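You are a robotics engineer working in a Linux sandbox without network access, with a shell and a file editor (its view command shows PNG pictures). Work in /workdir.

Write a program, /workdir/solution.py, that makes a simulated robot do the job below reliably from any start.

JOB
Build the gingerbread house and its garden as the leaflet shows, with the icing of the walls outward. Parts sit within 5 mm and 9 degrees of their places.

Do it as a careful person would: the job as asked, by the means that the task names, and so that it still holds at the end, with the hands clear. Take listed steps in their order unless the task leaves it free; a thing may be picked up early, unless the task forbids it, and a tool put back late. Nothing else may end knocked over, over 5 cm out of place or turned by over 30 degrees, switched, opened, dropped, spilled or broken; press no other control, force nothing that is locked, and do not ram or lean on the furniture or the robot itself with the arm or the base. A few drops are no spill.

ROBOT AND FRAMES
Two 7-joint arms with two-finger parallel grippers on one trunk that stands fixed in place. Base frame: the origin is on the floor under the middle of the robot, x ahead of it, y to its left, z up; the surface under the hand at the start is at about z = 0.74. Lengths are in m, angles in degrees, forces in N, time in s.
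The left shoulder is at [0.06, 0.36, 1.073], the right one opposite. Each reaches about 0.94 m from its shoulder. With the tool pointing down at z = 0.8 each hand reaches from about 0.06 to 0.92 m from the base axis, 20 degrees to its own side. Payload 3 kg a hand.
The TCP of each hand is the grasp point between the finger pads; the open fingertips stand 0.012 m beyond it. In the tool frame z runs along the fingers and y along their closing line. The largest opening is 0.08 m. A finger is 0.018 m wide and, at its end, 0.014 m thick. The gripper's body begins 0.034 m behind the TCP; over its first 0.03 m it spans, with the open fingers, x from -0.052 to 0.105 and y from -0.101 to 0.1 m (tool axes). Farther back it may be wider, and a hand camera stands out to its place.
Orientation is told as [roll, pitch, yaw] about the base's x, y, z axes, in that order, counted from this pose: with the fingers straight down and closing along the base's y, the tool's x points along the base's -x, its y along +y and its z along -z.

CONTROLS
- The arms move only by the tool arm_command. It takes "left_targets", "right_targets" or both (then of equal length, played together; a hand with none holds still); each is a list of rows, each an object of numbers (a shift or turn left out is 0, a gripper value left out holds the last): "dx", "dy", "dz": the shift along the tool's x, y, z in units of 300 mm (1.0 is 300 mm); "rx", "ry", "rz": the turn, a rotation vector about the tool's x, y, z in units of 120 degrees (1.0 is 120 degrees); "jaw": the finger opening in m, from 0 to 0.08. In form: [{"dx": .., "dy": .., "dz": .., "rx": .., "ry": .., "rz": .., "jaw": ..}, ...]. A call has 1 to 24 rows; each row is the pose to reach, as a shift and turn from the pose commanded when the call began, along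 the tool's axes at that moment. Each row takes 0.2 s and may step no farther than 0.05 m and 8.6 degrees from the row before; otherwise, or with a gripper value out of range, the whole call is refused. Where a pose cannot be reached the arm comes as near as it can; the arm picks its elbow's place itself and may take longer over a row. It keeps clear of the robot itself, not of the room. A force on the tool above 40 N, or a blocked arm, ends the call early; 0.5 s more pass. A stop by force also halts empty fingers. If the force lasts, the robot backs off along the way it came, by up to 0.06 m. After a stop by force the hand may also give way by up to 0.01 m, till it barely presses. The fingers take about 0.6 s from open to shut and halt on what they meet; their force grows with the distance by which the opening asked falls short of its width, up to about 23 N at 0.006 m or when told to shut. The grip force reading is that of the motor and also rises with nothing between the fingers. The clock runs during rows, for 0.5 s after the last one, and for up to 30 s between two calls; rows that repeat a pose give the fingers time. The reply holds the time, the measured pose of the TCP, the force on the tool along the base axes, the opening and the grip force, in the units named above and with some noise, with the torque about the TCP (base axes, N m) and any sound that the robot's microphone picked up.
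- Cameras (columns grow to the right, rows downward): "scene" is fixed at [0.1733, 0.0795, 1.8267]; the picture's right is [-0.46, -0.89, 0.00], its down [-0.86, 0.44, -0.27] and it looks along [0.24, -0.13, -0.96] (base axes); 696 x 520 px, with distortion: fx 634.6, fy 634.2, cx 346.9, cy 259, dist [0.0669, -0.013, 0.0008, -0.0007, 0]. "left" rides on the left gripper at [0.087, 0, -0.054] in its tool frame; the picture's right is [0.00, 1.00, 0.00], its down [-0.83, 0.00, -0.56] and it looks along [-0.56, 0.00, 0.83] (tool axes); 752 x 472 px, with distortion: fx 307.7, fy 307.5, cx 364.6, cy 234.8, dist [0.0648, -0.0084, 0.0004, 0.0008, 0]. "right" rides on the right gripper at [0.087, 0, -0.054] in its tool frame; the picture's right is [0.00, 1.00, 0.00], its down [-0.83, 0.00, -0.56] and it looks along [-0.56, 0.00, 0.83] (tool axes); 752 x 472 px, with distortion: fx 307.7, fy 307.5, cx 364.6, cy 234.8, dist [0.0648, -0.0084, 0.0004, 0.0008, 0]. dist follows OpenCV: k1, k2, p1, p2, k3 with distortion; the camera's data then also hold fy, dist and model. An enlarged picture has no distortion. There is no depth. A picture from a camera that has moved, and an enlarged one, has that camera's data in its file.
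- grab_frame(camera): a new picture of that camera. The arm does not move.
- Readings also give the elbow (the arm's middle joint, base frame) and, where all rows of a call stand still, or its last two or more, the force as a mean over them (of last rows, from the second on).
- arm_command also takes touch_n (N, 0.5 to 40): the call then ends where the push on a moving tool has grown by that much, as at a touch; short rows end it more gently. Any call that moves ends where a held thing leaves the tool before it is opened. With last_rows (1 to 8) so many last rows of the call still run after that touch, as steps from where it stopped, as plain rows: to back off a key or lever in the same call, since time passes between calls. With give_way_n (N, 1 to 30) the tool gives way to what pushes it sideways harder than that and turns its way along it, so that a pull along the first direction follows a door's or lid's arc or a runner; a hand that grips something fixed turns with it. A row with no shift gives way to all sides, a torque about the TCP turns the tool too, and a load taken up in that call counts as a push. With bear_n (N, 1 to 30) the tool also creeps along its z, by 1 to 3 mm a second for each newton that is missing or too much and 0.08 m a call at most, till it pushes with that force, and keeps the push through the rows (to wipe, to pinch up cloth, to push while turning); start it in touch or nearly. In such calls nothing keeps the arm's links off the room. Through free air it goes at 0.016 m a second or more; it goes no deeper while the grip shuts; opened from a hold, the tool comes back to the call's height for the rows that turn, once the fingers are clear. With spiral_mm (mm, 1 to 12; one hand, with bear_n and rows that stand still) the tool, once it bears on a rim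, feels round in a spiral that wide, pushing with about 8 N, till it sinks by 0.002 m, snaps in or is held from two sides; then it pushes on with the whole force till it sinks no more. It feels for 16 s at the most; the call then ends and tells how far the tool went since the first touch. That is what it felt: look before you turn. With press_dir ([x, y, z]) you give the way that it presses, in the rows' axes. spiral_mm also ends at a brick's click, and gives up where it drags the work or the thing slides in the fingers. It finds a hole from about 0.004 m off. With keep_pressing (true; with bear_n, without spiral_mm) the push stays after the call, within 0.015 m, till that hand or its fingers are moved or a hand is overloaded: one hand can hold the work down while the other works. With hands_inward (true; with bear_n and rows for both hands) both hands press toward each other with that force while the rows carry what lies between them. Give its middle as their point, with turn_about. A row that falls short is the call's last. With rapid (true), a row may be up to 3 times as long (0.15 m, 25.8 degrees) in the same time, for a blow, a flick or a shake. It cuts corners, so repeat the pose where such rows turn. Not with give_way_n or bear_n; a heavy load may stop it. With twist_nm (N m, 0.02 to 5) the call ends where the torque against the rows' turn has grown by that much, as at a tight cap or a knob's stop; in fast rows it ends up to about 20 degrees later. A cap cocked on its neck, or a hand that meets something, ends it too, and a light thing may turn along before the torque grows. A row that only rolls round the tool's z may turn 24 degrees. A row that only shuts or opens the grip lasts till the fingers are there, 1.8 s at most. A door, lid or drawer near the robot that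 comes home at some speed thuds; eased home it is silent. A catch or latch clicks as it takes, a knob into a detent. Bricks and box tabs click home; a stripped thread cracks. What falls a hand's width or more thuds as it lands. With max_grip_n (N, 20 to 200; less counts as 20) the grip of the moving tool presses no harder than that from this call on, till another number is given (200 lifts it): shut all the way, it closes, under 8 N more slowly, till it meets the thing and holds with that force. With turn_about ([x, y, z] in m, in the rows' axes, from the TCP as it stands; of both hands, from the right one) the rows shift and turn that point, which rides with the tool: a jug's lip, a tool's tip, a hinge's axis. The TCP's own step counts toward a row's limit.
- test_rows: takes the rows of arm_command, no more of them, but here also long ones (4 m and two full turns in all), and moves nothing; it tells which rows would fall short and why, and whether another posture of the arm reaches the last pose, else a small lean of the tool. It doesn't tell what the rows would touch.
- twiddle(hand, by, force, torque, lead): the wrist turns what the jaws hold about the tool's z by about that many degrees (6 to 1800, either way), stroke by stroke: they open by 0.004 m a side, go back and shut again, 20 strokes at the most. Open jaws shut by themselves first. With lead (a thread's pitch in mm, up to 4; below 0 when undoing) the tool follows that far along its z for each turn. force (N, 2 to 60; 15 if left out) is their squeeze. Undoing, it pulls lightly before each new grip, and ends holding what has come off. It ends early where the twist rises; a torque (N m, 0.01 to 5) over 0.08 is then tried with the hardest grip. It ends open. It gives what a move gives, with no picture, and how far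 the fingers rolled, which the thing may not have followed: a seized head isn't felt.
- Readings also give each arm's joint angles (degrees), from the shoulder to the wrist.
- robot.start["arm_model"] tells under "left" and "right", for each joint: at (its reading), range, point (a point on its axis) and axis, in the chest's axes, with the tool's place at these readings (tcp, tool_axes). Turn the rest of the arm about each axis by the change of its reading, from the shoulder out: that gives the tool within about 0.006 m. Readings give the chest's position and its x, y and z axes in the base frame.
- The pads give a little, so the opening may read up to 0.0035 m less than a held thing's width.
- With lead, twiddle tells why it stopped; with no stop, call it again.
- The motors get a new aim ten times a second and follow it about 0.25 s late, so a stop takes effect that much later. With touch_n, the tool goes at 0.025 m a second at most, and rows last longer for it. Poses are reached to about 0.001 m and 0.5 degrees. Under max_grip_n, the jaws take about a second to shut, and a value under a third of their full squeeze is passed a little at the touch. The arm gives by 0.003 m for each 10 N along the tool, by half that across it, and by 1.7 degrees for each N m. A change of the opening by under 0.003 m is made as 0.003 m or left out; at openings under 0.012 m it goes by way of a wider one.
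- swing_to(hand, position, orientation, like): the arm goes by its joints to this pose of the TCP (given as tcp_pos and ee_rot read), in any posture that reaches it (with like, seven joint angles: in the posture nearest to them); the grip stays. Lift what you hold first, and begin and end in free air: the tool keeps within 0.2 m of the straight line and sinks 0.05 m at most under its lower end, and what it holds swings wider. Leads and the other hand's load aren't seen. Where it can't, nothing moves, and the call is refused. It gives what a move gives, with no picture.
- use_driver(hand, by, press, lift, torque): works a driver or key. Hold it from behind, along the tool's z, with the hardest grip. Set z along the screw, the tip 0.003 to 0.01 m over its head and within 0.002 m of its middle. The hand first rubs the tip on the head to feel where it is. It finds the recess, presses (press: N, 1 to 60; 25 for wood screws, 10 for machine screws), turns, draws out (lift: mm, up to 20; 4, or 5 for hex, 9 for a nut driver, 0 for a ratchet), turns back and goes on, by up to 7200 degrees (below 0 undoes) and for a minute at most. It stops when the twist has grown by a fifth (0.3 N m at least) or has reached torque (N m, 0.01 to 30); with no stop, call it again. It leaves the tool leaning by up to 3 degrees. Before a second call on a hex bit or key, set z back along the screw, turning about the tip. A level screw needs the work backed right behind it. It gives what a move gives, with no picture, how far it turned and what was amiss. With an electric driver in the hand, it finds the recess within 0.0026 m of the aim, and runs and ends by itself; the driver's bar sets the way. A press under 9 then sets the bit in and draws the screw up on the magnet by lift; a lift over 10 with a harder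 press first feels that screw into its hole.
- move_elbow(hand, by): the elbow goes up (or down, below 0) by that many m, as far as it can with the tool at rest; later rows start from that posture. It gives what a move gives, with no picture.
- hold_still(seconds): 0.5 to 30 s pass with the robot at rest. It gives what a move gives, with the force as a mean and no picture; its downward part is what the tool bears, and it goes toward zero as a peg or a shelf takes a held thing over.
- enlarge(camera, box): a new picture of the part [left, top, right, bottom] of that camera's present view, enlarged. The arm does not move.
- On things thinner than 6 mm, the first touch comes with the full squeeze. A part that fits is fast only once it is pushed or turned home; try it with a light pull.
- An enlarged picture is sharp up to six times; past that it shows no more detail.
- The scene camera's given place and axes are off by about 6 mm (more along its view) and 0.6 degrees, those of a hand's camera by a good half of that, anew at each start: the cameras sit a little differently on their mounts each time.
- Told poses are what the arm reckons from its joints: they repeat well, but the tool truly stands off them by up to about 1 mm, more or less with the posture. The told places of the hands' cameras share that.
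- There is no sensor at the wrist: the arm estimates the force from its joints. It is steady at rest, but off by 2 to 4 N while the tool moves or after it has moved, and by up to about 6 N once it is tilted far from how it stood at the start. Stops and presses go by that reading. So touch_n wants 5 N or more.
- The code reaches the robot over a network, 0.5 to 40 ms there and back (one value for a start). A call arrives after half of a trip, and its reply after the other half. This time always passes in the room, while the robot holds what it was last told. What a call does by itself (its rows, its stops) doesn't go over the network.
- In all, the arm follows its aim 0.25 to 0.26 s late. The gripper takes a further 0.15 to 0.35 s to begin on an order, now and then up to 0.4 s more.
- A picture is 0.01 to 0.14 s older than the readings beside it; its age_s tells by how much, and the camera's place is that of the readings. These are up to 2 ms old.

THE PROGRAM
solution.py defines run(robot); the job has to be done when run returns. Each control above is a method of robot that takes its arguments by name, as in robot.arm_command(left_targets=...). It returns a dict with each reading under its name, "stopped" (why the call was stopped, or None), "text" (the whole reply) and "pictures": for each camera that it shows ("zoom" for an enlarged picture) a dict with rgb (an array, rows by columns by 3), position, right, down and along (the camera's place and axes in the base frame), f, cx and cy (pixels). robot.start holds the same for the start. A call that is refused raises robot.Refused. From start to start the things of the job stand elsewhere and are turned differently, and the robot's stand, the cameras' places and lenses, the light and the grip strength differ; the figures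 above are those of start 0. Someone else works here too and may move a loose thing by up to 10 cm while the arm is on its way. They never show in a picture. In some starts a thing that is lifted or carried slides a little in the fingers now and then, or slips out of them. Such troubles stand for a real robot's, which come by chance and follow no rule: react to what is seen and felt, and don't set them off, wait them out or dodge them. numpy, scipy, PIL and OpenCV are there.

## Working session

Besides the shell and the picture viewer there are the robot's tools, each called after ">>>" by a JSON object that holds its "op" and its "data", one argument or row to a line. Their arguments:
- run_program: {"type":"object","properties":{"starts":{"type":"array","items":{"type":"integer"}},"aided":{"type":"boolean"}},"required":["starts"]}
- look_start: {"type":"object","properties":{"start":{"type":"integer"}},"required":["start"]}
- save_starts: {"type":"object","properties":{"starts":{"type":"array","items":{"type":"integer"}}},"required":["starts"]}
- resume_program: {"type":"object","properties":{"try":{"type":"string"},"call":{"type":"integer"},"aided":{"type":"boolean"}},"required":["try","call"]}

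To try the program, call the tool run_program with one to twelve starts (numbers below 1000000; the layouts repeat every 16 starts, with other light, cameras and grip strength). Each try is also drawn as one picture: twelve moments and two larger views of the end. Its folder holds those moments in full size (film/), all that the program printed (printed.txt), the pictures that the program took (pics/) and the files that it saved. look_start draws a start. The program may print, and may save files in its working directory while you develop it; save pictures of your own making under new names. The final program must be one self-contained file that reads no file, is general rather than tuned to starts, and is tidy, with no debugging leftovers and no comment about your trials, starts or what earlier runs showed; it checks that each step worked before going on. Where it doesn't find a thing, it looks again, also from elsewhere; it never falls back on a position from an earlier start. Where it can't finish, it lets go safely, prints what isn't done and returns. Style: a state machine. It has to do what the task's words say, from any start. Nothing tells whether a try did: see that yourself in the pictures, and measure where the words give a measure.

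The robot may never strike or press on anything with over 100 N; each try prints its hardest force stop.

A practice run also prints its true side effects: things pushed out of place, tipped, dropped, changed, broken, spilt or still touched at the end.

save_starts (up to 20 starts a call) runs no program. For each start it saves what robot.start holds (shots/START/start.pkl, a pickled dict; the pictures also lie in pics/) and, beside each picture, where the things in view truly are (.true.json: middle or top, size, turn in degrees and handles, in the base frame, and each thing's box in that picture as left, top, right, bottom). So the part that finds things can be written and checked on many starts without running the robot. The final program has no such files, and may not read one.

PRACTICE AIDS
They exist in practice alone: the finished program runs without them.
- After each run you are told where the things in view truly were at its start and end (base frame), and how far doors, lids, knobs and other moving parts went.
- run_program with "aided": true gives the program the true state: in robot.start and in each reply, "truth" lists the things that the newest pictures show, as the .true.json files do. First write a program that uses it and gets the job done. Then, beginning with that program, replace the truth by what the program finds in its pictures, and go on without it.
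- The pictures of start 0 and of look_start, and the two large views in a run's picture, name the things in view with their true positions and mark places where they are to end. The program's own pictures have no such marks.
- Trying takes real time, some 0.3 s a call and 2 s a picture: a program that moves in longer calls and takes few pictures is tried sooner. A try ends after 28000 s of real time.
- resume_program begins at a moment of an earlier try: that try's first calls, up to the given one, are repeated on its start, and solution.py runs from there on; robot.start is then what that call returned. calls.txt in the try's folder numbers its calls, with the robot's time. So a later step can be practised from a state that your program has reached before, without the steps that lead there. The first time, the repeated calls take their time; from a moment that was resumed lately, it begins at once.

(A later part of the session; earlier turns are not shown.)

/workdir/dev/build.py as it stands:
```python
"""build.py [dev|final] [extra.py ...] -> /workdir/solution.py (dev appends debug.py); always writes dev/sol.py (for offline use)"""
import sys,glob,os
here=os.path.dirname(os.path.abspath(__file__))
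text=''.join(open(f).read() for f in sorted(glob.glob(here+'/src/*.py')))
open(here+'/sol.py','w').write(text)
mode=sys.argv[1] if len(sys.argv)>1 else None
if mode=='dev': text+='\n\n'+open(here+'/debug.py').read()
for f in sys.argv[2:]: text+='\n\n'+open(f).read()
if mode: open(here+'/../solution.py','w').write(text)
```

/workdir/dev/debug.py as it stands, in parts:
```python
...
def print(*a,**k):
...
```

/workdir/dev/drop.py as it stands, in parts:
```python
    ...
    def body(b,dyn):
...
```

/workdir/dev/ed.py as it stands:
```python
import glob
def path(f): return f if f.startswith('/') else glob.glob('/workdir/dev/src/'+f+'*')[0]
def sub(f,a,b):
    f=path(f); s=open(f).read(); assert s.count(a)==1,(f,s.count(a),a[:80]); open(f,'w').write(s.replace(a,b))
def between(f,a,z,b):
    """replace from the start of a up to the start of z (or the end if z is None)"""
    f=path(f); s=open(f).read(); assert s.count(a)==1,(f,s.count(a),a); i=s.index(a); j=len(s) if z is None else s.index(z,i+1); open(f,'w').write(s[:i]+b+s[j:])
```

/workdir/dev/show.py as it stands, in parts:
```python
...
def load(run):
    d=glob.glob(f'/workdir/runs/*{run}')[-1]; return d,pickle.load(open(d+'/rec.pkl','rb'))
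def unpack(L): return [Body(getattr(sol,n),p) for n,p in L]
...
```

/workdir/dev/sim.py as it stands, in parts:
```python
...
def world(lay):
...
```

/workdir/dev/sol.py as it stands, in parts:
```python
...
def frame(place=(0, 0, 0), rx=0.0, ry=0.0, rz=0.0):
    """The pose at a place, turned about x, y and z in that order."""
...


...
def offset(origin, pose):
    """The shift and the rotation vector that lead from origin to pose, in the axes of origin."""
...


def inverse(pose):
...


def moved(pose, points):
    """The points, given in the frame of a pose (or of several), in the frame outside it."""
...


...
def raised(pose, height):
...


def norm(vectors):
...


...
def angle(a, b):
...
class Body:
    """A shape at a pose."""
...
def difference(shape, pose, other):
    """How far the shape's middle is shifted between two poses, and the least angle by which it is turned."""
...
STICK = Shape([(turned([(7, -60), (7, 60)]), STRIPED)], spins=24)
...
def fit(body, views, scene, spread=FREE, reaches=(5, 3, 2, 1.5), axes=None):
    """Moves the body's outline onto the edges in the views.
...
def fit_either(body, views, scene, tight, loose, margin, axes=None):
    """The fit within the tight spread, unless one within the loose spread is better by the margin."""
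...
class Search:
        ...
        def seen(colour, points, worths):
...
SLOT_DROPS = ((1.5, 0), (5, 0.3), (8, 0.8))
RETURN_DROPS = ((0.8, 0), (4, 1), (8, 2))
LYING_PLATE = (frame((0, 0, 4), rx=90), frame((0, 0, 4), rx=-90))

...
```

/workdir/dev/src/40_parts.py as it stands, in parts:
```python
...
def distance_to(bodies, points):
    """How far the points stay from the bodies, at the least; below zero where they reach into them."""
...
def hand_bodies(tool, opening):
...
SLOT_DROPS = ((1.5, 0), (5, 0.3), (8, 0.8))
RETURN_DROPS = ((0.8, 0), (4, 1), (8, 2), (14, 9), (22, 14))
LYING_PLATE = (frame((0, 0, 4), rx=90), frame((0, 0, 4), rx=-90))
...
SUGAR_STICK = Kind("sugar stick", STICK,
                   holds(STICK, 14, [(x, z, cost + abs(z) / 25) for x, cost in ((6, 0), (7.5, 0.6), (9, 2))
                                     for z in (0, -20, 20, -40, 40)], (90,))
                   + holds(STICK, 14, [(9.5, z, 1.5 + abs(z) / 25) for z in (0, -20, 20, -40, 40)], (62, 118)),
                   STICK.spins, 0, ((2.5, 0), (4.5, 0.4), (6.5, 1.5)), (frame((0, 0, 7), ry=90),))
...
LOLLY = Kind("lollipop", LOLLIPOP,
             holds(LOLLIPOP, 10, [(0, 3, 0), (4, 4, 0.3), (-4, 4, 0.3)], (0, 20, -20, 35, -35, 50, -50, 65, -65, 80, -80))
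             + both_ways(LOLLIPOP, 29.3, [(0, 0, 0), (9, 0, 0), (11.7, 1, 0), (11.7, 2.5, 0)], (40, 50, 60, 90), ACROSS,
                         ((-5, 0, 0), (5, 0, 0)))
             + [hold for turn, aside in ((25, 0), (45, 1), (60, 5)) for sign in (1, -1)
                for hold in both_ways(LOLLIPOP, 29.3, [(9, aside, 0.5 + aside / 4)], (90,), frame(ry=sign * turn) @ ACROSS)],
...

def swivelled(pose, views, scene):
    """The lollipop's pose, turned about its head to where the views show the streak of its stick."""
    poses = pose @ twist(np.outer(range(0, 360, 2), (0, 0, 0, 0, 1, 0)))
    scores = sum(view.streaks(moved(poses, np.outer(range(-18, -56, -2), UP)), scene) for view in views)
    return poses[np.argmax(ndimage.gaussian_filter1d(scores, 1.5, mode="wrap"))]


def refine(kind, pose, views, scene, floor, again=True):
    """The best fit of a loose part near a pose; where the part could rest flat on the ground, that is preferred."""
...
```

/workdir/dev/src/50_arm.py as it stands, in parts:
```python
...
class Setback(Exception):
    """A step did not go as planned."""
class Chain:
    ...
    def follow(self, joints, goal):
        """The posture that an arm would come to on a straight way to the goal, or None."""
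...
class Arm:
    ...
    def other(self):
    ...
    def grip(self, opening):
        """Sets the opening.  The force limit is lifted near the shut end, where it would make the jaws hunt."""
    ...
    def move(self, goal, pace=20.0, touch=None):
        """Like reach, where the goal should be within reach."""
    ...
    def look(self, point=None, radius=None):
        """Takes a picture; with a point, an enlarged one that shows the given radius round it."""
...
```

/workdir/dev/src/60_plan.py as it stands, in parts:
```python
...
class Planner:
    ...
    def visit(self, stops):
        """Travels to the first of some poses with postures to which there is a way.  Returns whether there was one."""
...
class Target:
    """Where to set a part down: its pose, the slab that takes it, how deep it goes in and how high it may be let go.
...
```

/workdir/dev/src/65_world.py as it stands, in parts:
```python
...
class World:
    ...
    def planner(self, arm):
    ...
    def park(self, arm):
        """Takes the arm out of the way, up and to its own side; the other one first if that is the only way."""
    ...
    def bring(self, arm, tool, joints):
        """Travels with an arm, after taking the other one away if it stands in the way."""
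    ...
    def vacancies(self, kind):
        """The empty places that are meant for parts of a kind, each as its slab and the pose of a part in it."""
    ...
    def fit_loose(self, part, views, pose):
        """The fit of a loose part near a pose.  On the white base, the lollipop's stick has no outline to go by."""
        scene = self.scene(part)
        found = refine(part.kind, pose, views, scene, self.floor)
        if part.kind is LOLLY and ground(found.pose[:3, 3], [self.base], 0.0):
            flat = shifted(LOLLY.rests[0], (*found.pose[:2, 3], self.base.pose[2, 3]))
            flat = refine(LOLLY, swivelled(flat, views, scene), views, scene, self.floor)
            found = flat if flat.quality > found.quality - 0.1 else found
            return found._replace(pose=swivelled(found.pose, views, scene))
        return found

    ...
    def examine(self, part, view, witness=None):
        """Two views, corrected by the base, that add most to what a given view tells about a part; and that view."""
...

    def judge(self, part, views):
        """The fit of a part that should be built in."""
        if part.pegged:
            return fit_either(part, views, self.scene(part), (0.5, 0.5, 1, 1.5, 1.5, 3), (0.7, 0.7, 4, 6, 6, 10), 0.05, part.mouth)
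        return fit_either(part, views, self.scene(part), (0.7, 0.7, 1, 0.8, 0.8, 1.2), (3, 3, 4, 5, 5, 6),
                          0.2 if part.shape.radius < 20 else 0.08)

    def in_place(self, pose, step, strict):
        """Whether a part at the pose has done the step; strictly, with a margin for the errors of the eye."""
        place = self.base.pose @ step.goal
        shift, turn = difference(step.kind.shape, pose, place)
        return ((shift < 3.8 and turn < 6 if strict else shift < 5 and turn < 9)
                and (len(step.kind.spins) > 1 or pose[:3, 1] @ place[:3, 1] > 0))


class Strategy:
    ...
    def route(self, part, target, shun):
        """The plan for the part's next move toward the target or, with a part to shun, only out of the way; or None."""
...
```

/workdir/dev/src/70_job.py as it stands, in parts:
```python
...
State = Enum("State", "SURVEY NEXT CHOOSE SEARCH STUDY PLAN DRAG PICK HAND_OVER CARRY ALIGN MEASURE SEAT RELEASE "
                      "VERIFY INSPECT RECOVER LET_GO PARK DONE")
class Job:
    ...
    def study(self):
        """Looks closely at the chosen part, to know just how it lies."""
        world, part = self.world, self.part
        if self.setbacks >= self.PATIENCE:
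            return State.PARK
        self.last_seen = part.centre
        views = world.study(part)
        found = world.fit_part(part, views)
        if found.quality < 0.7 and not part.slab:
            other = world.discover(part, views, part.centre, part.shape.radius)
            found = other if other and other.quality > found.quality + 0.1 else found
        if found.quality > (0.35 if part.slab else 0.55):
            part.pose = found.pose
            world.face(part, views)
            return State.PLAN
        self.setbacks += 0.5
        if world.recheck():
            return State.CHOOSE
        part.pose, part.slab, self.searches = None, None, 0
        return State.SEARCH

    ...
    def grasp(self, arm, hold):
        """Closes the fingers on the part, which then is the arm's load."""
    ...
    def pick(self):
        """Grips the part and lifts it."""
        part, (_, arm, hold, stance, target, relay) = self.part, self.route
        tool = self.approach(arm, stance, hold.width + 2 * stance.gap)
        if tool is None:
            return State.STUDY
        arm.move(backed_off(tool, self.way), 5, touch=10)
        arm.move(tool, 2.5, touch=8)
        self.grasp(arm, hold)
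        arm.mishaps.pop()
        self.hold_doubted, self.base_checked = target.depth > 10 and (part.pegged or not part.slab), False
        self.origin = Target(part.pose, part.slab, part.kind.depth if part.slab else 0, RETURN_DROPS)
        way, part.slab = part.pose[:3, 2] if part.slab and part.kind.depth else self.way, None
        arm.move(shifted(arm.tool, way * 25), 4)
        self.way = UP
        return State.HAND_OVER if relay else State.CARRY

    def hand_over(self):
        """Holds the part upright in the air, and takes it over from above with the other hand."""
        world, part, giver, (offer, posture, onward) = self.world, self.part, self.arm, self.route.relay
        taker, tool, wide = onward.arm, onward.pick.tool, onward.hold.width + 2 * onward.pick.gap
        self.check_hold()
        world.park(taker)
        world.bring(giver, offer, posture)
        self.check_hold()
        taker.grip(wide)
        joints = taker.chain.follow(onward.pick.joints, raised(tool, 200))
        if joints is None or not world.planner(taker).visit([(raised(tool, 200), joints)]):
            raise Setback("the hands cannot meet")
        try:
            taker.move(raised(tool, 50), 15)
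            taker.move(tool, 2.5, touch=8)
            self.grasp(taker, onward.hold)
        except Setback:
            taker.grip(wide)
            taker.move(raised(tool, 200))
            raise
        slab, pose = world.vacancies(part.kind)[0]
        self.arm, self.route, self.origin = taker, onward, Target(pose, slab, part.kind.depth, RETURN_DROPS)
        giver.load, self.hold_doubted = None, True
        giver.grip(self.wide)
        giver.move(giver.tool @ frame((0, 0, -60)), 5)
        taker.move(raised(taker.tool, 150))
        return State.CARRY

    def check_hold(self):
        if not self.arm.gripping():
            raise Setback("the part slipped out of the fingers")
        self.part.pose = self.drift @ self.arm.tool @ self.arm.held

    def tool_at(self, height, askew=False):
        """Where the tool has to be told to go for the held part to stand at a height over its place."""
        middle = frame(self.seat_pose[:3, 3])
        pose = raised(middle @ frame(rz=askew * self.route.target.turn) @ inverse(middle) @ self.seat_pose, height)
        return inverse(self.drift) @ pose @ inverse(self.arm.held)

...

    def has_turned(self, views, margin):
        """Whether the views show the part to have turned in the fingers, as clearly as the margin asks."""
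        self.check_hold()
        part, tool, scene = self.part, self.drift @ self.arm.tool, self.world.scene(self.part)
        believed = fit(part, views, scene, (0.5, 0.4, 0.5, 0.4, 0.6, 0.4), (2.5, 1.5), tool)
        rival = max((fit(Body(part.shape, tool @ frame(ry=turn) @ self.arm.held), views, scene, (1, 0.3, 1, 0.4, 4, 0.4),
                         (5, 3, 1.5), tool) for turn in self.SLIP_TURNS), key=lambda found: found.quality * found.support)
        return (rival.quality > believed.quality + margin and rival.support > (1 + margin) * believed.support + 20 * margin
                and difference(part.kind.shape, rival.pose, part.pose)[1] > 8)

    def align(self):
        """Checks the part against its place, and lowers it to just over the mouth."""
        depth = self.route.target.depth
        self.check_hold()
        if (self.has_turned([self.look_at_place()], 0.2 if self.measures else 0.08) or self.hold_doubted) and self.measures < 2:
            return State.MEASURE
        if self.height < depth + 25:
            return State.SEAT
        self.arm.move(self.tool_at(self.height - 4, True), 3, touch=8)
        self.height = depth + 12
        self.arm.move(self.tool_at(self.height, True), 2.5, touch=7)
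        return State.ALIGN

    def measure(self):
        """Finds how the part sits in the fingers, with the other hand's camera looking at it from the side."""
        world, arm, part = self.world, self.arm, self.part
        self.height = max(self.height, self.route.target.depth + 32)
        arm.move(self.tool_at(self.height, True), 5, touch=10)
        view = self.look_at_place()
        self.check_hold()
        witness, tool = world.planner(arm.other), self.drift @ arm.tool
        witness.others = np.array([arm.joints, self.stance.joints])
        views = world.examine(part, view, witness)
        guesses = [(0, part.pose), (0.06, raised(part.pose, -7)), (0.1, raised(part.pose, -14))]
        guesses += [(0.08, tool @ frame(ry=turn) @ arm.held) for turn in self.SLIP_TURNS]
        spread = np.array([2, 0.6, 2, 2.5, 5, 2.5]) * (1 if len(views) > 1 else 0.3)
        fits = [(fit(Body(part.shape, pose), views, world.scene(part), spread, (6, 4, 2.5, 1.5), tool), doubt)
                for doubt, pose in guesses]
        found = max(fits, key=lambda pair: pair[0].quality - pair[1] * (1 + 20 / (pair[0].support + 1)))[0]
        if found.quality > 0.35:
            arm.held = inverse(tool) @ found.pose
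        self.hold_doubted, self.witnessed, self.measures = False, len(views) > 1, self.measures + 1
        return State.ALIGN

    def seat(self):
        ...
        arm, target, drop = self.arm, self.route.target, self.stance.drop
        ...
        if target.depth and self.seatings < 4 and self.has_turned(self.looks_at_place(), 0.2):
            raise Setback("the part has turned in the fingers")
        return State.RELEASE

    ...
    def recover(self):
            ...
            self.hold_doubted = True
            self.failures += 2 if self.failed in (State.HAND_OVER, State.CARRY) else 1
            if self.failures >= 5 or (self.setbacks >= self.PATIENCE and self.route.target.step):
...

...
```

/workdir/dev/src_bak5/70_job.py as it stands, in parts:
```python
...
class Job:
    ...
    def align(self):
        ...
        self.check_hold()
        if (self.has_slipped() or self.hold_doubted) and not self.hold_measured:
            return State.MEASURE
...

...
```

```bash
cd /workdir/dev && python - <<'EOF'
from ed import *
sub('40','RETURN_DROPS = ((0.8, 0), (4, 1), (8, 2), (14, 9), (22, 14))','RETURN_DROPS = ((0.8, 0), (4, 1), (8, 2))\nLOOSE_DROPS = RETURN_DROPS + ((14, 4), (22, 6))')
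sub('70','''        self.origin = Target(part.pose, part.slab, part.kind.depth if part.slab else 0, RETURN_DROPS)
''','''        self.origin = Target(part.pose, part.slab, *((part.kind.depth, RETURN_DROPS) if part.slab else (0, LOOSE_DROPS)))
''')
between('70','    def hand_over(self):','    def check_hold(self):','''    def hand_over(self):
        """Holds the part upright in the air, looks how it sits there, and takes it over from above with the other hand."""
        world, part, giver, (offer, posture, onward) = self.world, self.part, self.arm, self.route.relay
        taker, wide = onward.arm, onward.hold.width + 2 * onward.pick.gap
        self.check_hold()
        world.park(taker)
        world.bring(giver, offer, posture)
        self.check_hold()
        taker.grip(wide)
        above = raised(onward.pick.tool, 200)
        joints = taker.chain.follow(onward.pick.joints, above)
        if joints is None or not world.planner(taker).visit([(above, joints)]):
            raise Setback("the hands cannot meet")
        self.refit([taker.look(part.centre, part.shape.radius + 40), giver.look()], range(-75, 76, 15))
        slip = giver.tool @ giver.held @ self.route.hold.tool @ inverse(offer)
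        near, tool = slip @ raised(onward.pick.tool, 50), slip @ onward.pick.tool
        hand = np.vstack([moved(body.pose, body.shape.skin) for pose in (near, tool) for body in hand_bodies(pose, wide)])
        if distance_to(hand_bodies(giver.tool, giver.opening), hand) < 1.5 or angle(tool[:3, 2], onward.pick.tool[:3, 2]) > 40:
            self.failures += 5
            raise Setback("the part has slipped too far to be taken over")
        try:
            taker.move(near, 15, touch=12)
            taker.move(tool, 2.5, touch=8)
            self.grasp(taker, onward.hold)
        except Setback:
            taker.grip(wide)
            taker.move(near, 5)
            taker.move(above)
            raise
        slab, pose = world.vacancies(part.kind)[0]
        self.arm, self.route, self.origin = taker, onward, Target(pose, slab, part.kind.depth, RETURN_DROPS)
        giver.load, self.hold_doubted = None, True
        giver.grip(self.wide)
        giver.move(giver.tool @ frame((0, 0, -60)), 5)
        taker.move(raised(taker.tool, 150))
        return State.CARRY

''')
between('70','    def has_turned(self, views, margin):','    def align(self):','''    def slips(self, turns):
        """Poses to which the held part may have slipped: turned between the fingers, or slid along its length."""
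        tool, held = self.drift @ self.arm.tool, self.arm.held
        return [tool @ frame(ry=turn) @ held for turn in turns if turn] + lengthwise(self.part.kind, tool @ held)

    def has_slipped(self, views, margin):
        """Whether the views show the part to have slipped in the fingers, as clearly as the margin asks."""
        self.check_hold()
        part, tool, scene = self.part, self.drift @ self.arm.tool, self.world.scene(self.part)
        believed = fit(part, views, scene, (0.5, 0.4, 0.5, 0.4, 0.6, 0.4), (2.5, 1.5), tool)
        rival = max((fit(Body(part.shape, pose), views, scene, (1, 0.3, 1, 0.4, 4, 0.4), (5, 3, 1.5), tool)
                     for pose in self.slips(self.SLIP_TURNS)), key=lambda found: found.quality * found.support)
        shift, turn = difference(part.kind.shape, rival.pose, part.pose)
        return (rival.quality > believed.quality + margin and rival.support > (1 + margin) * believed.support + 20 * margin
                and (turn > 8 or (shift > 4 and part.kind is SUGAR_STICK)))

    def refit(self, views, turns):
        """Finds in the views how the held part sits in the fingers."""
        self.check_hold()
        part, tool, scene = self.part, self.drift @ self.arm.tool, self.world.scene(self.part)
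        guesses = [(0, part.pose), (0.06, raised(part.pose, -7)), (0.1, raised(part.pose, -14))]
        guesses += [(0.08, pose) for pose in self.slips(turns)]
        spread = np.array([2, 0.6, 2, 2.5, 5, 2.5]) * (1 if len(views) > 1 else 0.3)
        fits = [(fit(Body(part.shape, pose), views, scene, spread, (6, 4, 2.5, 1.5), tool), doubt) for doubt, pose in guesses]
        found = max(fits, key=lambda pair: pair[0].quality - pair[1] * (1 + 20 / (pair[0].support + 1)))[0]
        if found.quality > 0.35:
            self.arm.held = inverse(tool) @ found.pose

''')
between('70','        witness, tool = world.planner(arm.other), self.drift @ arm.tool','        self.hold_doubted, self.witnessed, self.measures = False','''        witness = world.planner(arm.other)
        witness.others = np.array([arm.joints, self.stance.joints])
        views = world.examine(part, view, witness)
        self.refit(views, self.SLIP_TURNS)
''')
s=open(path('70')).read().replace('self.has_turned','self.has_slipped').replace('the part has turned in the fingers','the part has slipped in the fingers'); open(path('70'),'w').write(s)
sub('70','self.failures += 2 if self.failed in (State.HAND_OVER, State.CARRY) else 1','self.failures += {State.HAND_OVER: 3, State.CARRY: 2}.get(self.failed, 1)')
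sub('40','''def swivelled(pose, views, scene):''','''def lengthwise(kind, pose):
    """Of the sugar stick, poses that are slid along its length: a fit hardly tells them apart, but its quality does."""
    return [pose @ frame((0, 0, shift)) for shift in range(-56, 57, 8) if shift and kind is SUGAR_STICK]


def slid(kind, pose, views, scene):
    """The pose, or one of those slid lengthwise from it if that fits the views clearly better."""
    poses = [pose, *lengthwise(kind, pose)]
    if len(poses) == 1:
        return pose
    fits = [fit(Body(kind.shape, start), views, scene, (2, 2, 3, 2, 2, 1), (5, 3, 1.5)) for start in poses]
    best = max(fits, key=lambda found: found.quality)
    return best.pose if best.quality > max(fits[0].quality + 0.06, 0.4) else pose


def swivelled(pose, views, scene):''')
sub('65','found = refine(part.kind, pose, views, scene, self.floor)\n        if part.kind is LOLLY','found = refine(part.kind, slid(part.kind, pose, views, scene), views, scene, self.floor)\n        if part.kind is LOLLY')
between('65','    def judge(self, part, views):','    def in_place','''    def judge(self, part, views):
        """The fit of a part that should be built in."""
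        scene = self.scene(part)
        if part.pegged:
            return fit_either(part, views, scene, (0.5, 0.5, 1, 1.5, 1.5, 3), (0.7, 0.7, 4, 6, 6, 10), 0.05, part.mouth)
        return fit_either(Body(part.shape, slid(part.kind, part.pose, views, scene)), views, scene,
                          (0.7, 0.7, 1, 0.8, 0.8, 1.2), (3, 3, 4, 5, 5, 6), 0.2 if part.shape.radius < 20 else 0.08)

''')
sub('70','''            found = other if other and other.quality > found.quality + 0.1 else found
''','''            if other and other.quality > max(found.quality + 0.1, 0.55) and norm(offset(part.pose, other.pose)[:3]) > 25:
                part.pose, self.setbacks = other.pose, self.setbacks + 0.5
                return State.STUDY
            found = other if other and other.quality > found.quality + 0.1 else found
''')
EOF
python build.py && cat > t80.py <<'EOF'
"""lengthwise check of the stick on recorded fits: true pose must stay, shifted pose must come back"""
from show import *
import sys,time
for run in sys.argv[1:]:
  for d in sorted(glob.glob(f'/workdir/runs/{run}*')):
    try: R=pickle.load(open(d+'/rec.pkl','rb'))
    except Exception: continue
    out=[]; seen=set()
    for k,r in enumerate(R['rec']):
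        if r['name']=='STICK' and r['who'] in('refine','judge','has_turned','measure') and r['q']>.3:
            key=tuple(v['n'] for v in r['views'])
            if key in seen: continue
            seen.add(key)
            V=views(d,r); sc=unpack(r['scene']); res=[]
            for sh in (0,-13,30):
                p=slid(SUGAR_STICK,r['pose']@frame((0,0,sh)),V,sc); res.append(int(round(offset(r['pose'],p)[2])))
            out.append(f"{r['state'][:4]}{len(V)}:{r['q']:.2f}{res}".replace(' ',''))
    print(d[-12:],*out,flush=True)
EOF
time python t80.py 045
```

```text
045_start108 surv3:0.80[0,0,0] stud2:0.68[0,0,0] stud2:0.67[0,0,0] alig1:0.38[39,42,30] veri1:0.77[7,7,7]
045_start109 surv3:0.84[0,0,0] stud2:0.73[0,0,0] stud2:0.78[0,0,0] sear3:0.87[0,0,0] stud2:0.97[0,0,0] stud2:0.64[-55,-55,-28] meas3:0.34[-53,-53,30] veri2:0.37[-49,-49,-28] veri3:0.33[-56,-56,-29] sear3:0.46[-56,-37,-16] sear3:0.40[8,22,22] sear3:0.32[-7,-13,-16] sear3:0.57[0,-13,30] stud2:0.33[-54,-55,-29] sear3:0.32[-56,-55,-24] stud2:0.63[0,0,0] alig1:0.32[59,59,79] veri1:0.88[0,-13,30] insp4:0.72[0,-1,0]
045_start110 surv3:0.80[0,0,0] drag3:0.84[0,-3,-1] stud2:0.96[0,0,0] alig1:0.33[66,-13,74] veri1:0.84[8,8,8]
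045_start111 surv3:0.84[0,0,0] stud2:0.79[0,0,0] alig1:0.46[27,33,68] veri1:0.95[0,0,0] insp4:0.73[0,0,0]
045_start112 surv3:0.86[0,0,0] stud2:0.88[0,0,0] drag3:0.83[0,0,0] stud2:0.80[0,0,0] alig1:0.34[-74,-78,-2] meas3:0.58[0,0,0] alig1:0.33[-62,-65,-31] alig1:0.46[0,-46,-17] veri2:0.89[0,0,0] insp4:0.81[0,0,0]
045_start113 surv3:0.79[0,0,0] stud2:0.83[0,0,0] stud2:0.83[0,0,0] alig1:0.30[0,-13,55] veri1:0.80[0,4,4]
045_start114 surv3:0.81[0,0,0] stud2:0.80[0,0,0] alig1:0.49[0,33,75] veri1:0.94[0,0,0] insp4:0.69[0,0,0]
045_start115 surv3:0.79[0,0,0] stud2:0.85[0,0,0] veri1:0.91[0,7,7] insp4:0.82[0,0,0]
045_start116 surv3:0.86[0,0,0] stud2:0.88[0,0,0] alig1:0.67[30,2,62] veri1:0.97[0,0,0] insp4:0.81[0,0,0]
045_start117 surv3:0.92[0,-1,0] stud2:0.87[0,0,0] alig1:0.83[0,0,0] stud2:0.89[0,0,0] alig1:0.71[42,39,78] veri1:0.95[0,0,0] insp4:0.60[0,0,0]
045_start118 surv3:0.79[0,0,0] sear3:0.84[0,0,0] sear3:0.81[0,0,0] stud2:0.76[0,0,0] veri1:0.81[8,8,8] insp4:0.68[0,-1,-1]
045_start119 surv3:0.83[0,0,0] stud2:0.98[0,0,0] stud2:0.96[0,0,0] alig1:0.36[0,-13,98] veri1:0.83[6,6,6] insp4:0.65[0,1,1]
real	2m27.669s
user	2m24.510s
sys	0m0.596s
```

```bash
cd /workdir/dev && python - <<'EOF'
from ed import *
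between('70','    def slips(self, turns):','    def align(self):','''    def has_turned(self, views, margin):
        """Whether the views show the part to have turned in the fingers, as clearly as the margin asks."""
        self.check_hold()
        part, tool, scene = self.part, self.drift @ self.arm.tool, self.world.scene(self.part)
        believed = fit(part, views, scene, (0.5, 0.4, 0.5, 0.4, 0.6, 0.4), (2.5, 1.5), tool)
        rival = max((fit(Body(part.shape, tool @ frame(ry=turn) @ self.arm.held), views, scene, (1, 0.3, 1, 0.4, 4, 0.4),
                         (5, 3, 1.5), tool) for turn in self.SLIP_TURNS), key=lambda found: found.quality * found.support)
        return (rival.quality > believed.quality + margin and rival.support > (1 + margin) * believed.support + 20 * margin
                and difference(part.kind.shape, rival.pose, part.pose)[1] > 8)

    def refit(self, views, turns):
        """Finds in the views how the held part sits in the fingers; it may have slid down, or turned by one of the turns."""
        self.check_hold()
        arm, part, scene = self.arm, self.part, self.world.scene(self.part)
        tool = self.drift @ arm.tool
        guesses = [(0, slid(part.kind, part.pose, views, scene)), (0.06, raised(part.pose, -7)), (0.1, raised(part.pose, -14))]
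        guesses += [(0.08, tool @ frame(ry=turn) @ arm.held) for turn in turns]
        spread = np.array([2, 0.6, 2, 2.5, 5, 2.5]) * (1 if len(views) > 1 else 0.3)
        fits = [(fit(Body(part.shape, pose), views, scene, spread, (6, 4, 2.5, 1.5), tool), doubt) for doubt, pose in guesses]
        found = max(fits, key=lambda pair: pair[0].quality - pair[1] * (1 + 20 / (pair[0].support + 1)))[0]
        if found.quality > 0.35:
            arm.held = inverse(tool) @ found.pose

''')
s=open(path('70')).read().replace('self.has_slipped','self.has_turned').replace('the part has slipped in the fingers','the part has turned in the fingers'); open(path('70'),'w').write(s)
between('40','def lengthwise(kind, pose):','def swivelled','''def slid(kind, pose, views, scene):
    """The pose; of the sugar stick, one slid along its length if that fits several views clearly better."""
    if kind is not SUGAR_STICK or len(views) < 2:
        return pose
    fits = {shift: fit(Body(STICK, pose @ frame((0, 0, shift))), views, scene, (2, 2, 3, 2, 2, 1), (5, 3, 1.5))
            for shift in range(-56, 57, 8)}
    best = max(fits.values(), key=lambda found: found.quality)
    return best.pose if best.quality > max(fits[0].quality + 0.06, 0.4) else pose


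''')
EOF
python build.py && sed -i 's/for sh in (0,-13,30):/for sh in (0,-13):/; s/and r\[.q.\]>.3:/and r["q"]>.3 and len(r["views"])>1:/; s/.has_turned.,.measure.)/"measure")/' t80.py && time python t80.py 044 042 2>&1 | cut -c1-330
```

```text
/044_start44 surv3:0.74[0,0] sear3:0.81[0,0] sear3:0.74[0,0] stud2:0.94[0,0] stud2:0.75[0,0] meas3:0.48[0,0] veri2:0.89[0,0] insp4:0.69[0,-1]
/044_start45 surv3:0.76[0,0] sear3:0.75[0,0] stud2:0.89[0,0] stud2:0.88[0,0] stud2:0.81[0,0] stud2:0.88[0,0] stud2:0.87[0,0] stud2:0.85[0,0]
/044_start47 surv3:0.83[0,0] stud2:0.85[0,0] sear3:0.94[0,0] stud2:0.97[0,0]
/044_start49 surv3:0.85[0,0] sear3:0.83[0,0] sear3:0.86[0,0] stud2:0.88[0,0] stud2:0.85[0,0] stud2:0.79[0,0] stud2:0.86[0,0] stud2:0.79[0,0] stud2:0.88[0,0] stud2:0.77[0,0] stud2:0.87[0,0] stud2:0.87[0,0]
/044_start50 surv3:0.78[0,0] sear3:0.75[0,0] stud2:0.96[0,0] sear3:0.90[0,0] stud2:0.83[0,0] drag3:0.73[-17,-13] stud2:0.66[13,13]
/044_start51 surv3:0.85[0,0] sear3:0.72[10,9] sear3:0.84[0,0] sear3:0.84[0,0] stud2:0.83[0,0] sear3:0.83[0,0] stud2:0.82[0,0] insp4:0.73[0,0] insp4:0.70[0,0]
/044_start52 surv3:0.77[0,0] sear3:0.71[0,0] sear3:0.75[0,0] stud2:0.87[0,0] sear3:0.95[0,0] stud2:0.81[0,0] sear3:0.54[0,-3] sear3:0.37[0,-13] sear3:0.60[0,-5] sear3:0.34[-8,-13] sear3:0.37[0,-13] sear3:0.38[0,-13] sear3:0.44[0,0] sear3:0.43[0,0] sear3:0.44[0,0] sear3:0.46[0,0] sear3:0.44[0,34] sear3:0.45[0,0] sear3:0.46[0,-13]
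/044_start54 surv3:0.74[0,0] stud2:0.85[0,0] sear3:0.80[0,0] stud2:0.82[0,0] insp4:0.72[0,-1]
/044_start59 surv3:0.79[0,0] sear3:0.78[0,0] sear3:0.71[0,0] stud2:0.88[0,0] sear3:0.89[0,0] stud2:0.96[0,0] insp4:0.80[0,0]
/042_start83 surv3:0.83[0,0] stud2:0.84[0,0]
/042_start90 surv3:0.83[0,0] stud2:0.83[0,0] drag3:0.82[0,-1]
/042_start96 surv3:0.84[0,0] stud2:0.87[0,0] drag3:0.94[0,0]
real	1m54.456s
user	1m51.459s
sys	0m0.662s
```

```bash
cd /workdir && python dev/build.py dev && python -m pyflakes dev/sol.py 2>&1 | head; python -c "import sys; sys.path.insert(0,'dev'); import sol"
```

```text
python3.13: No module named pyflakes
```

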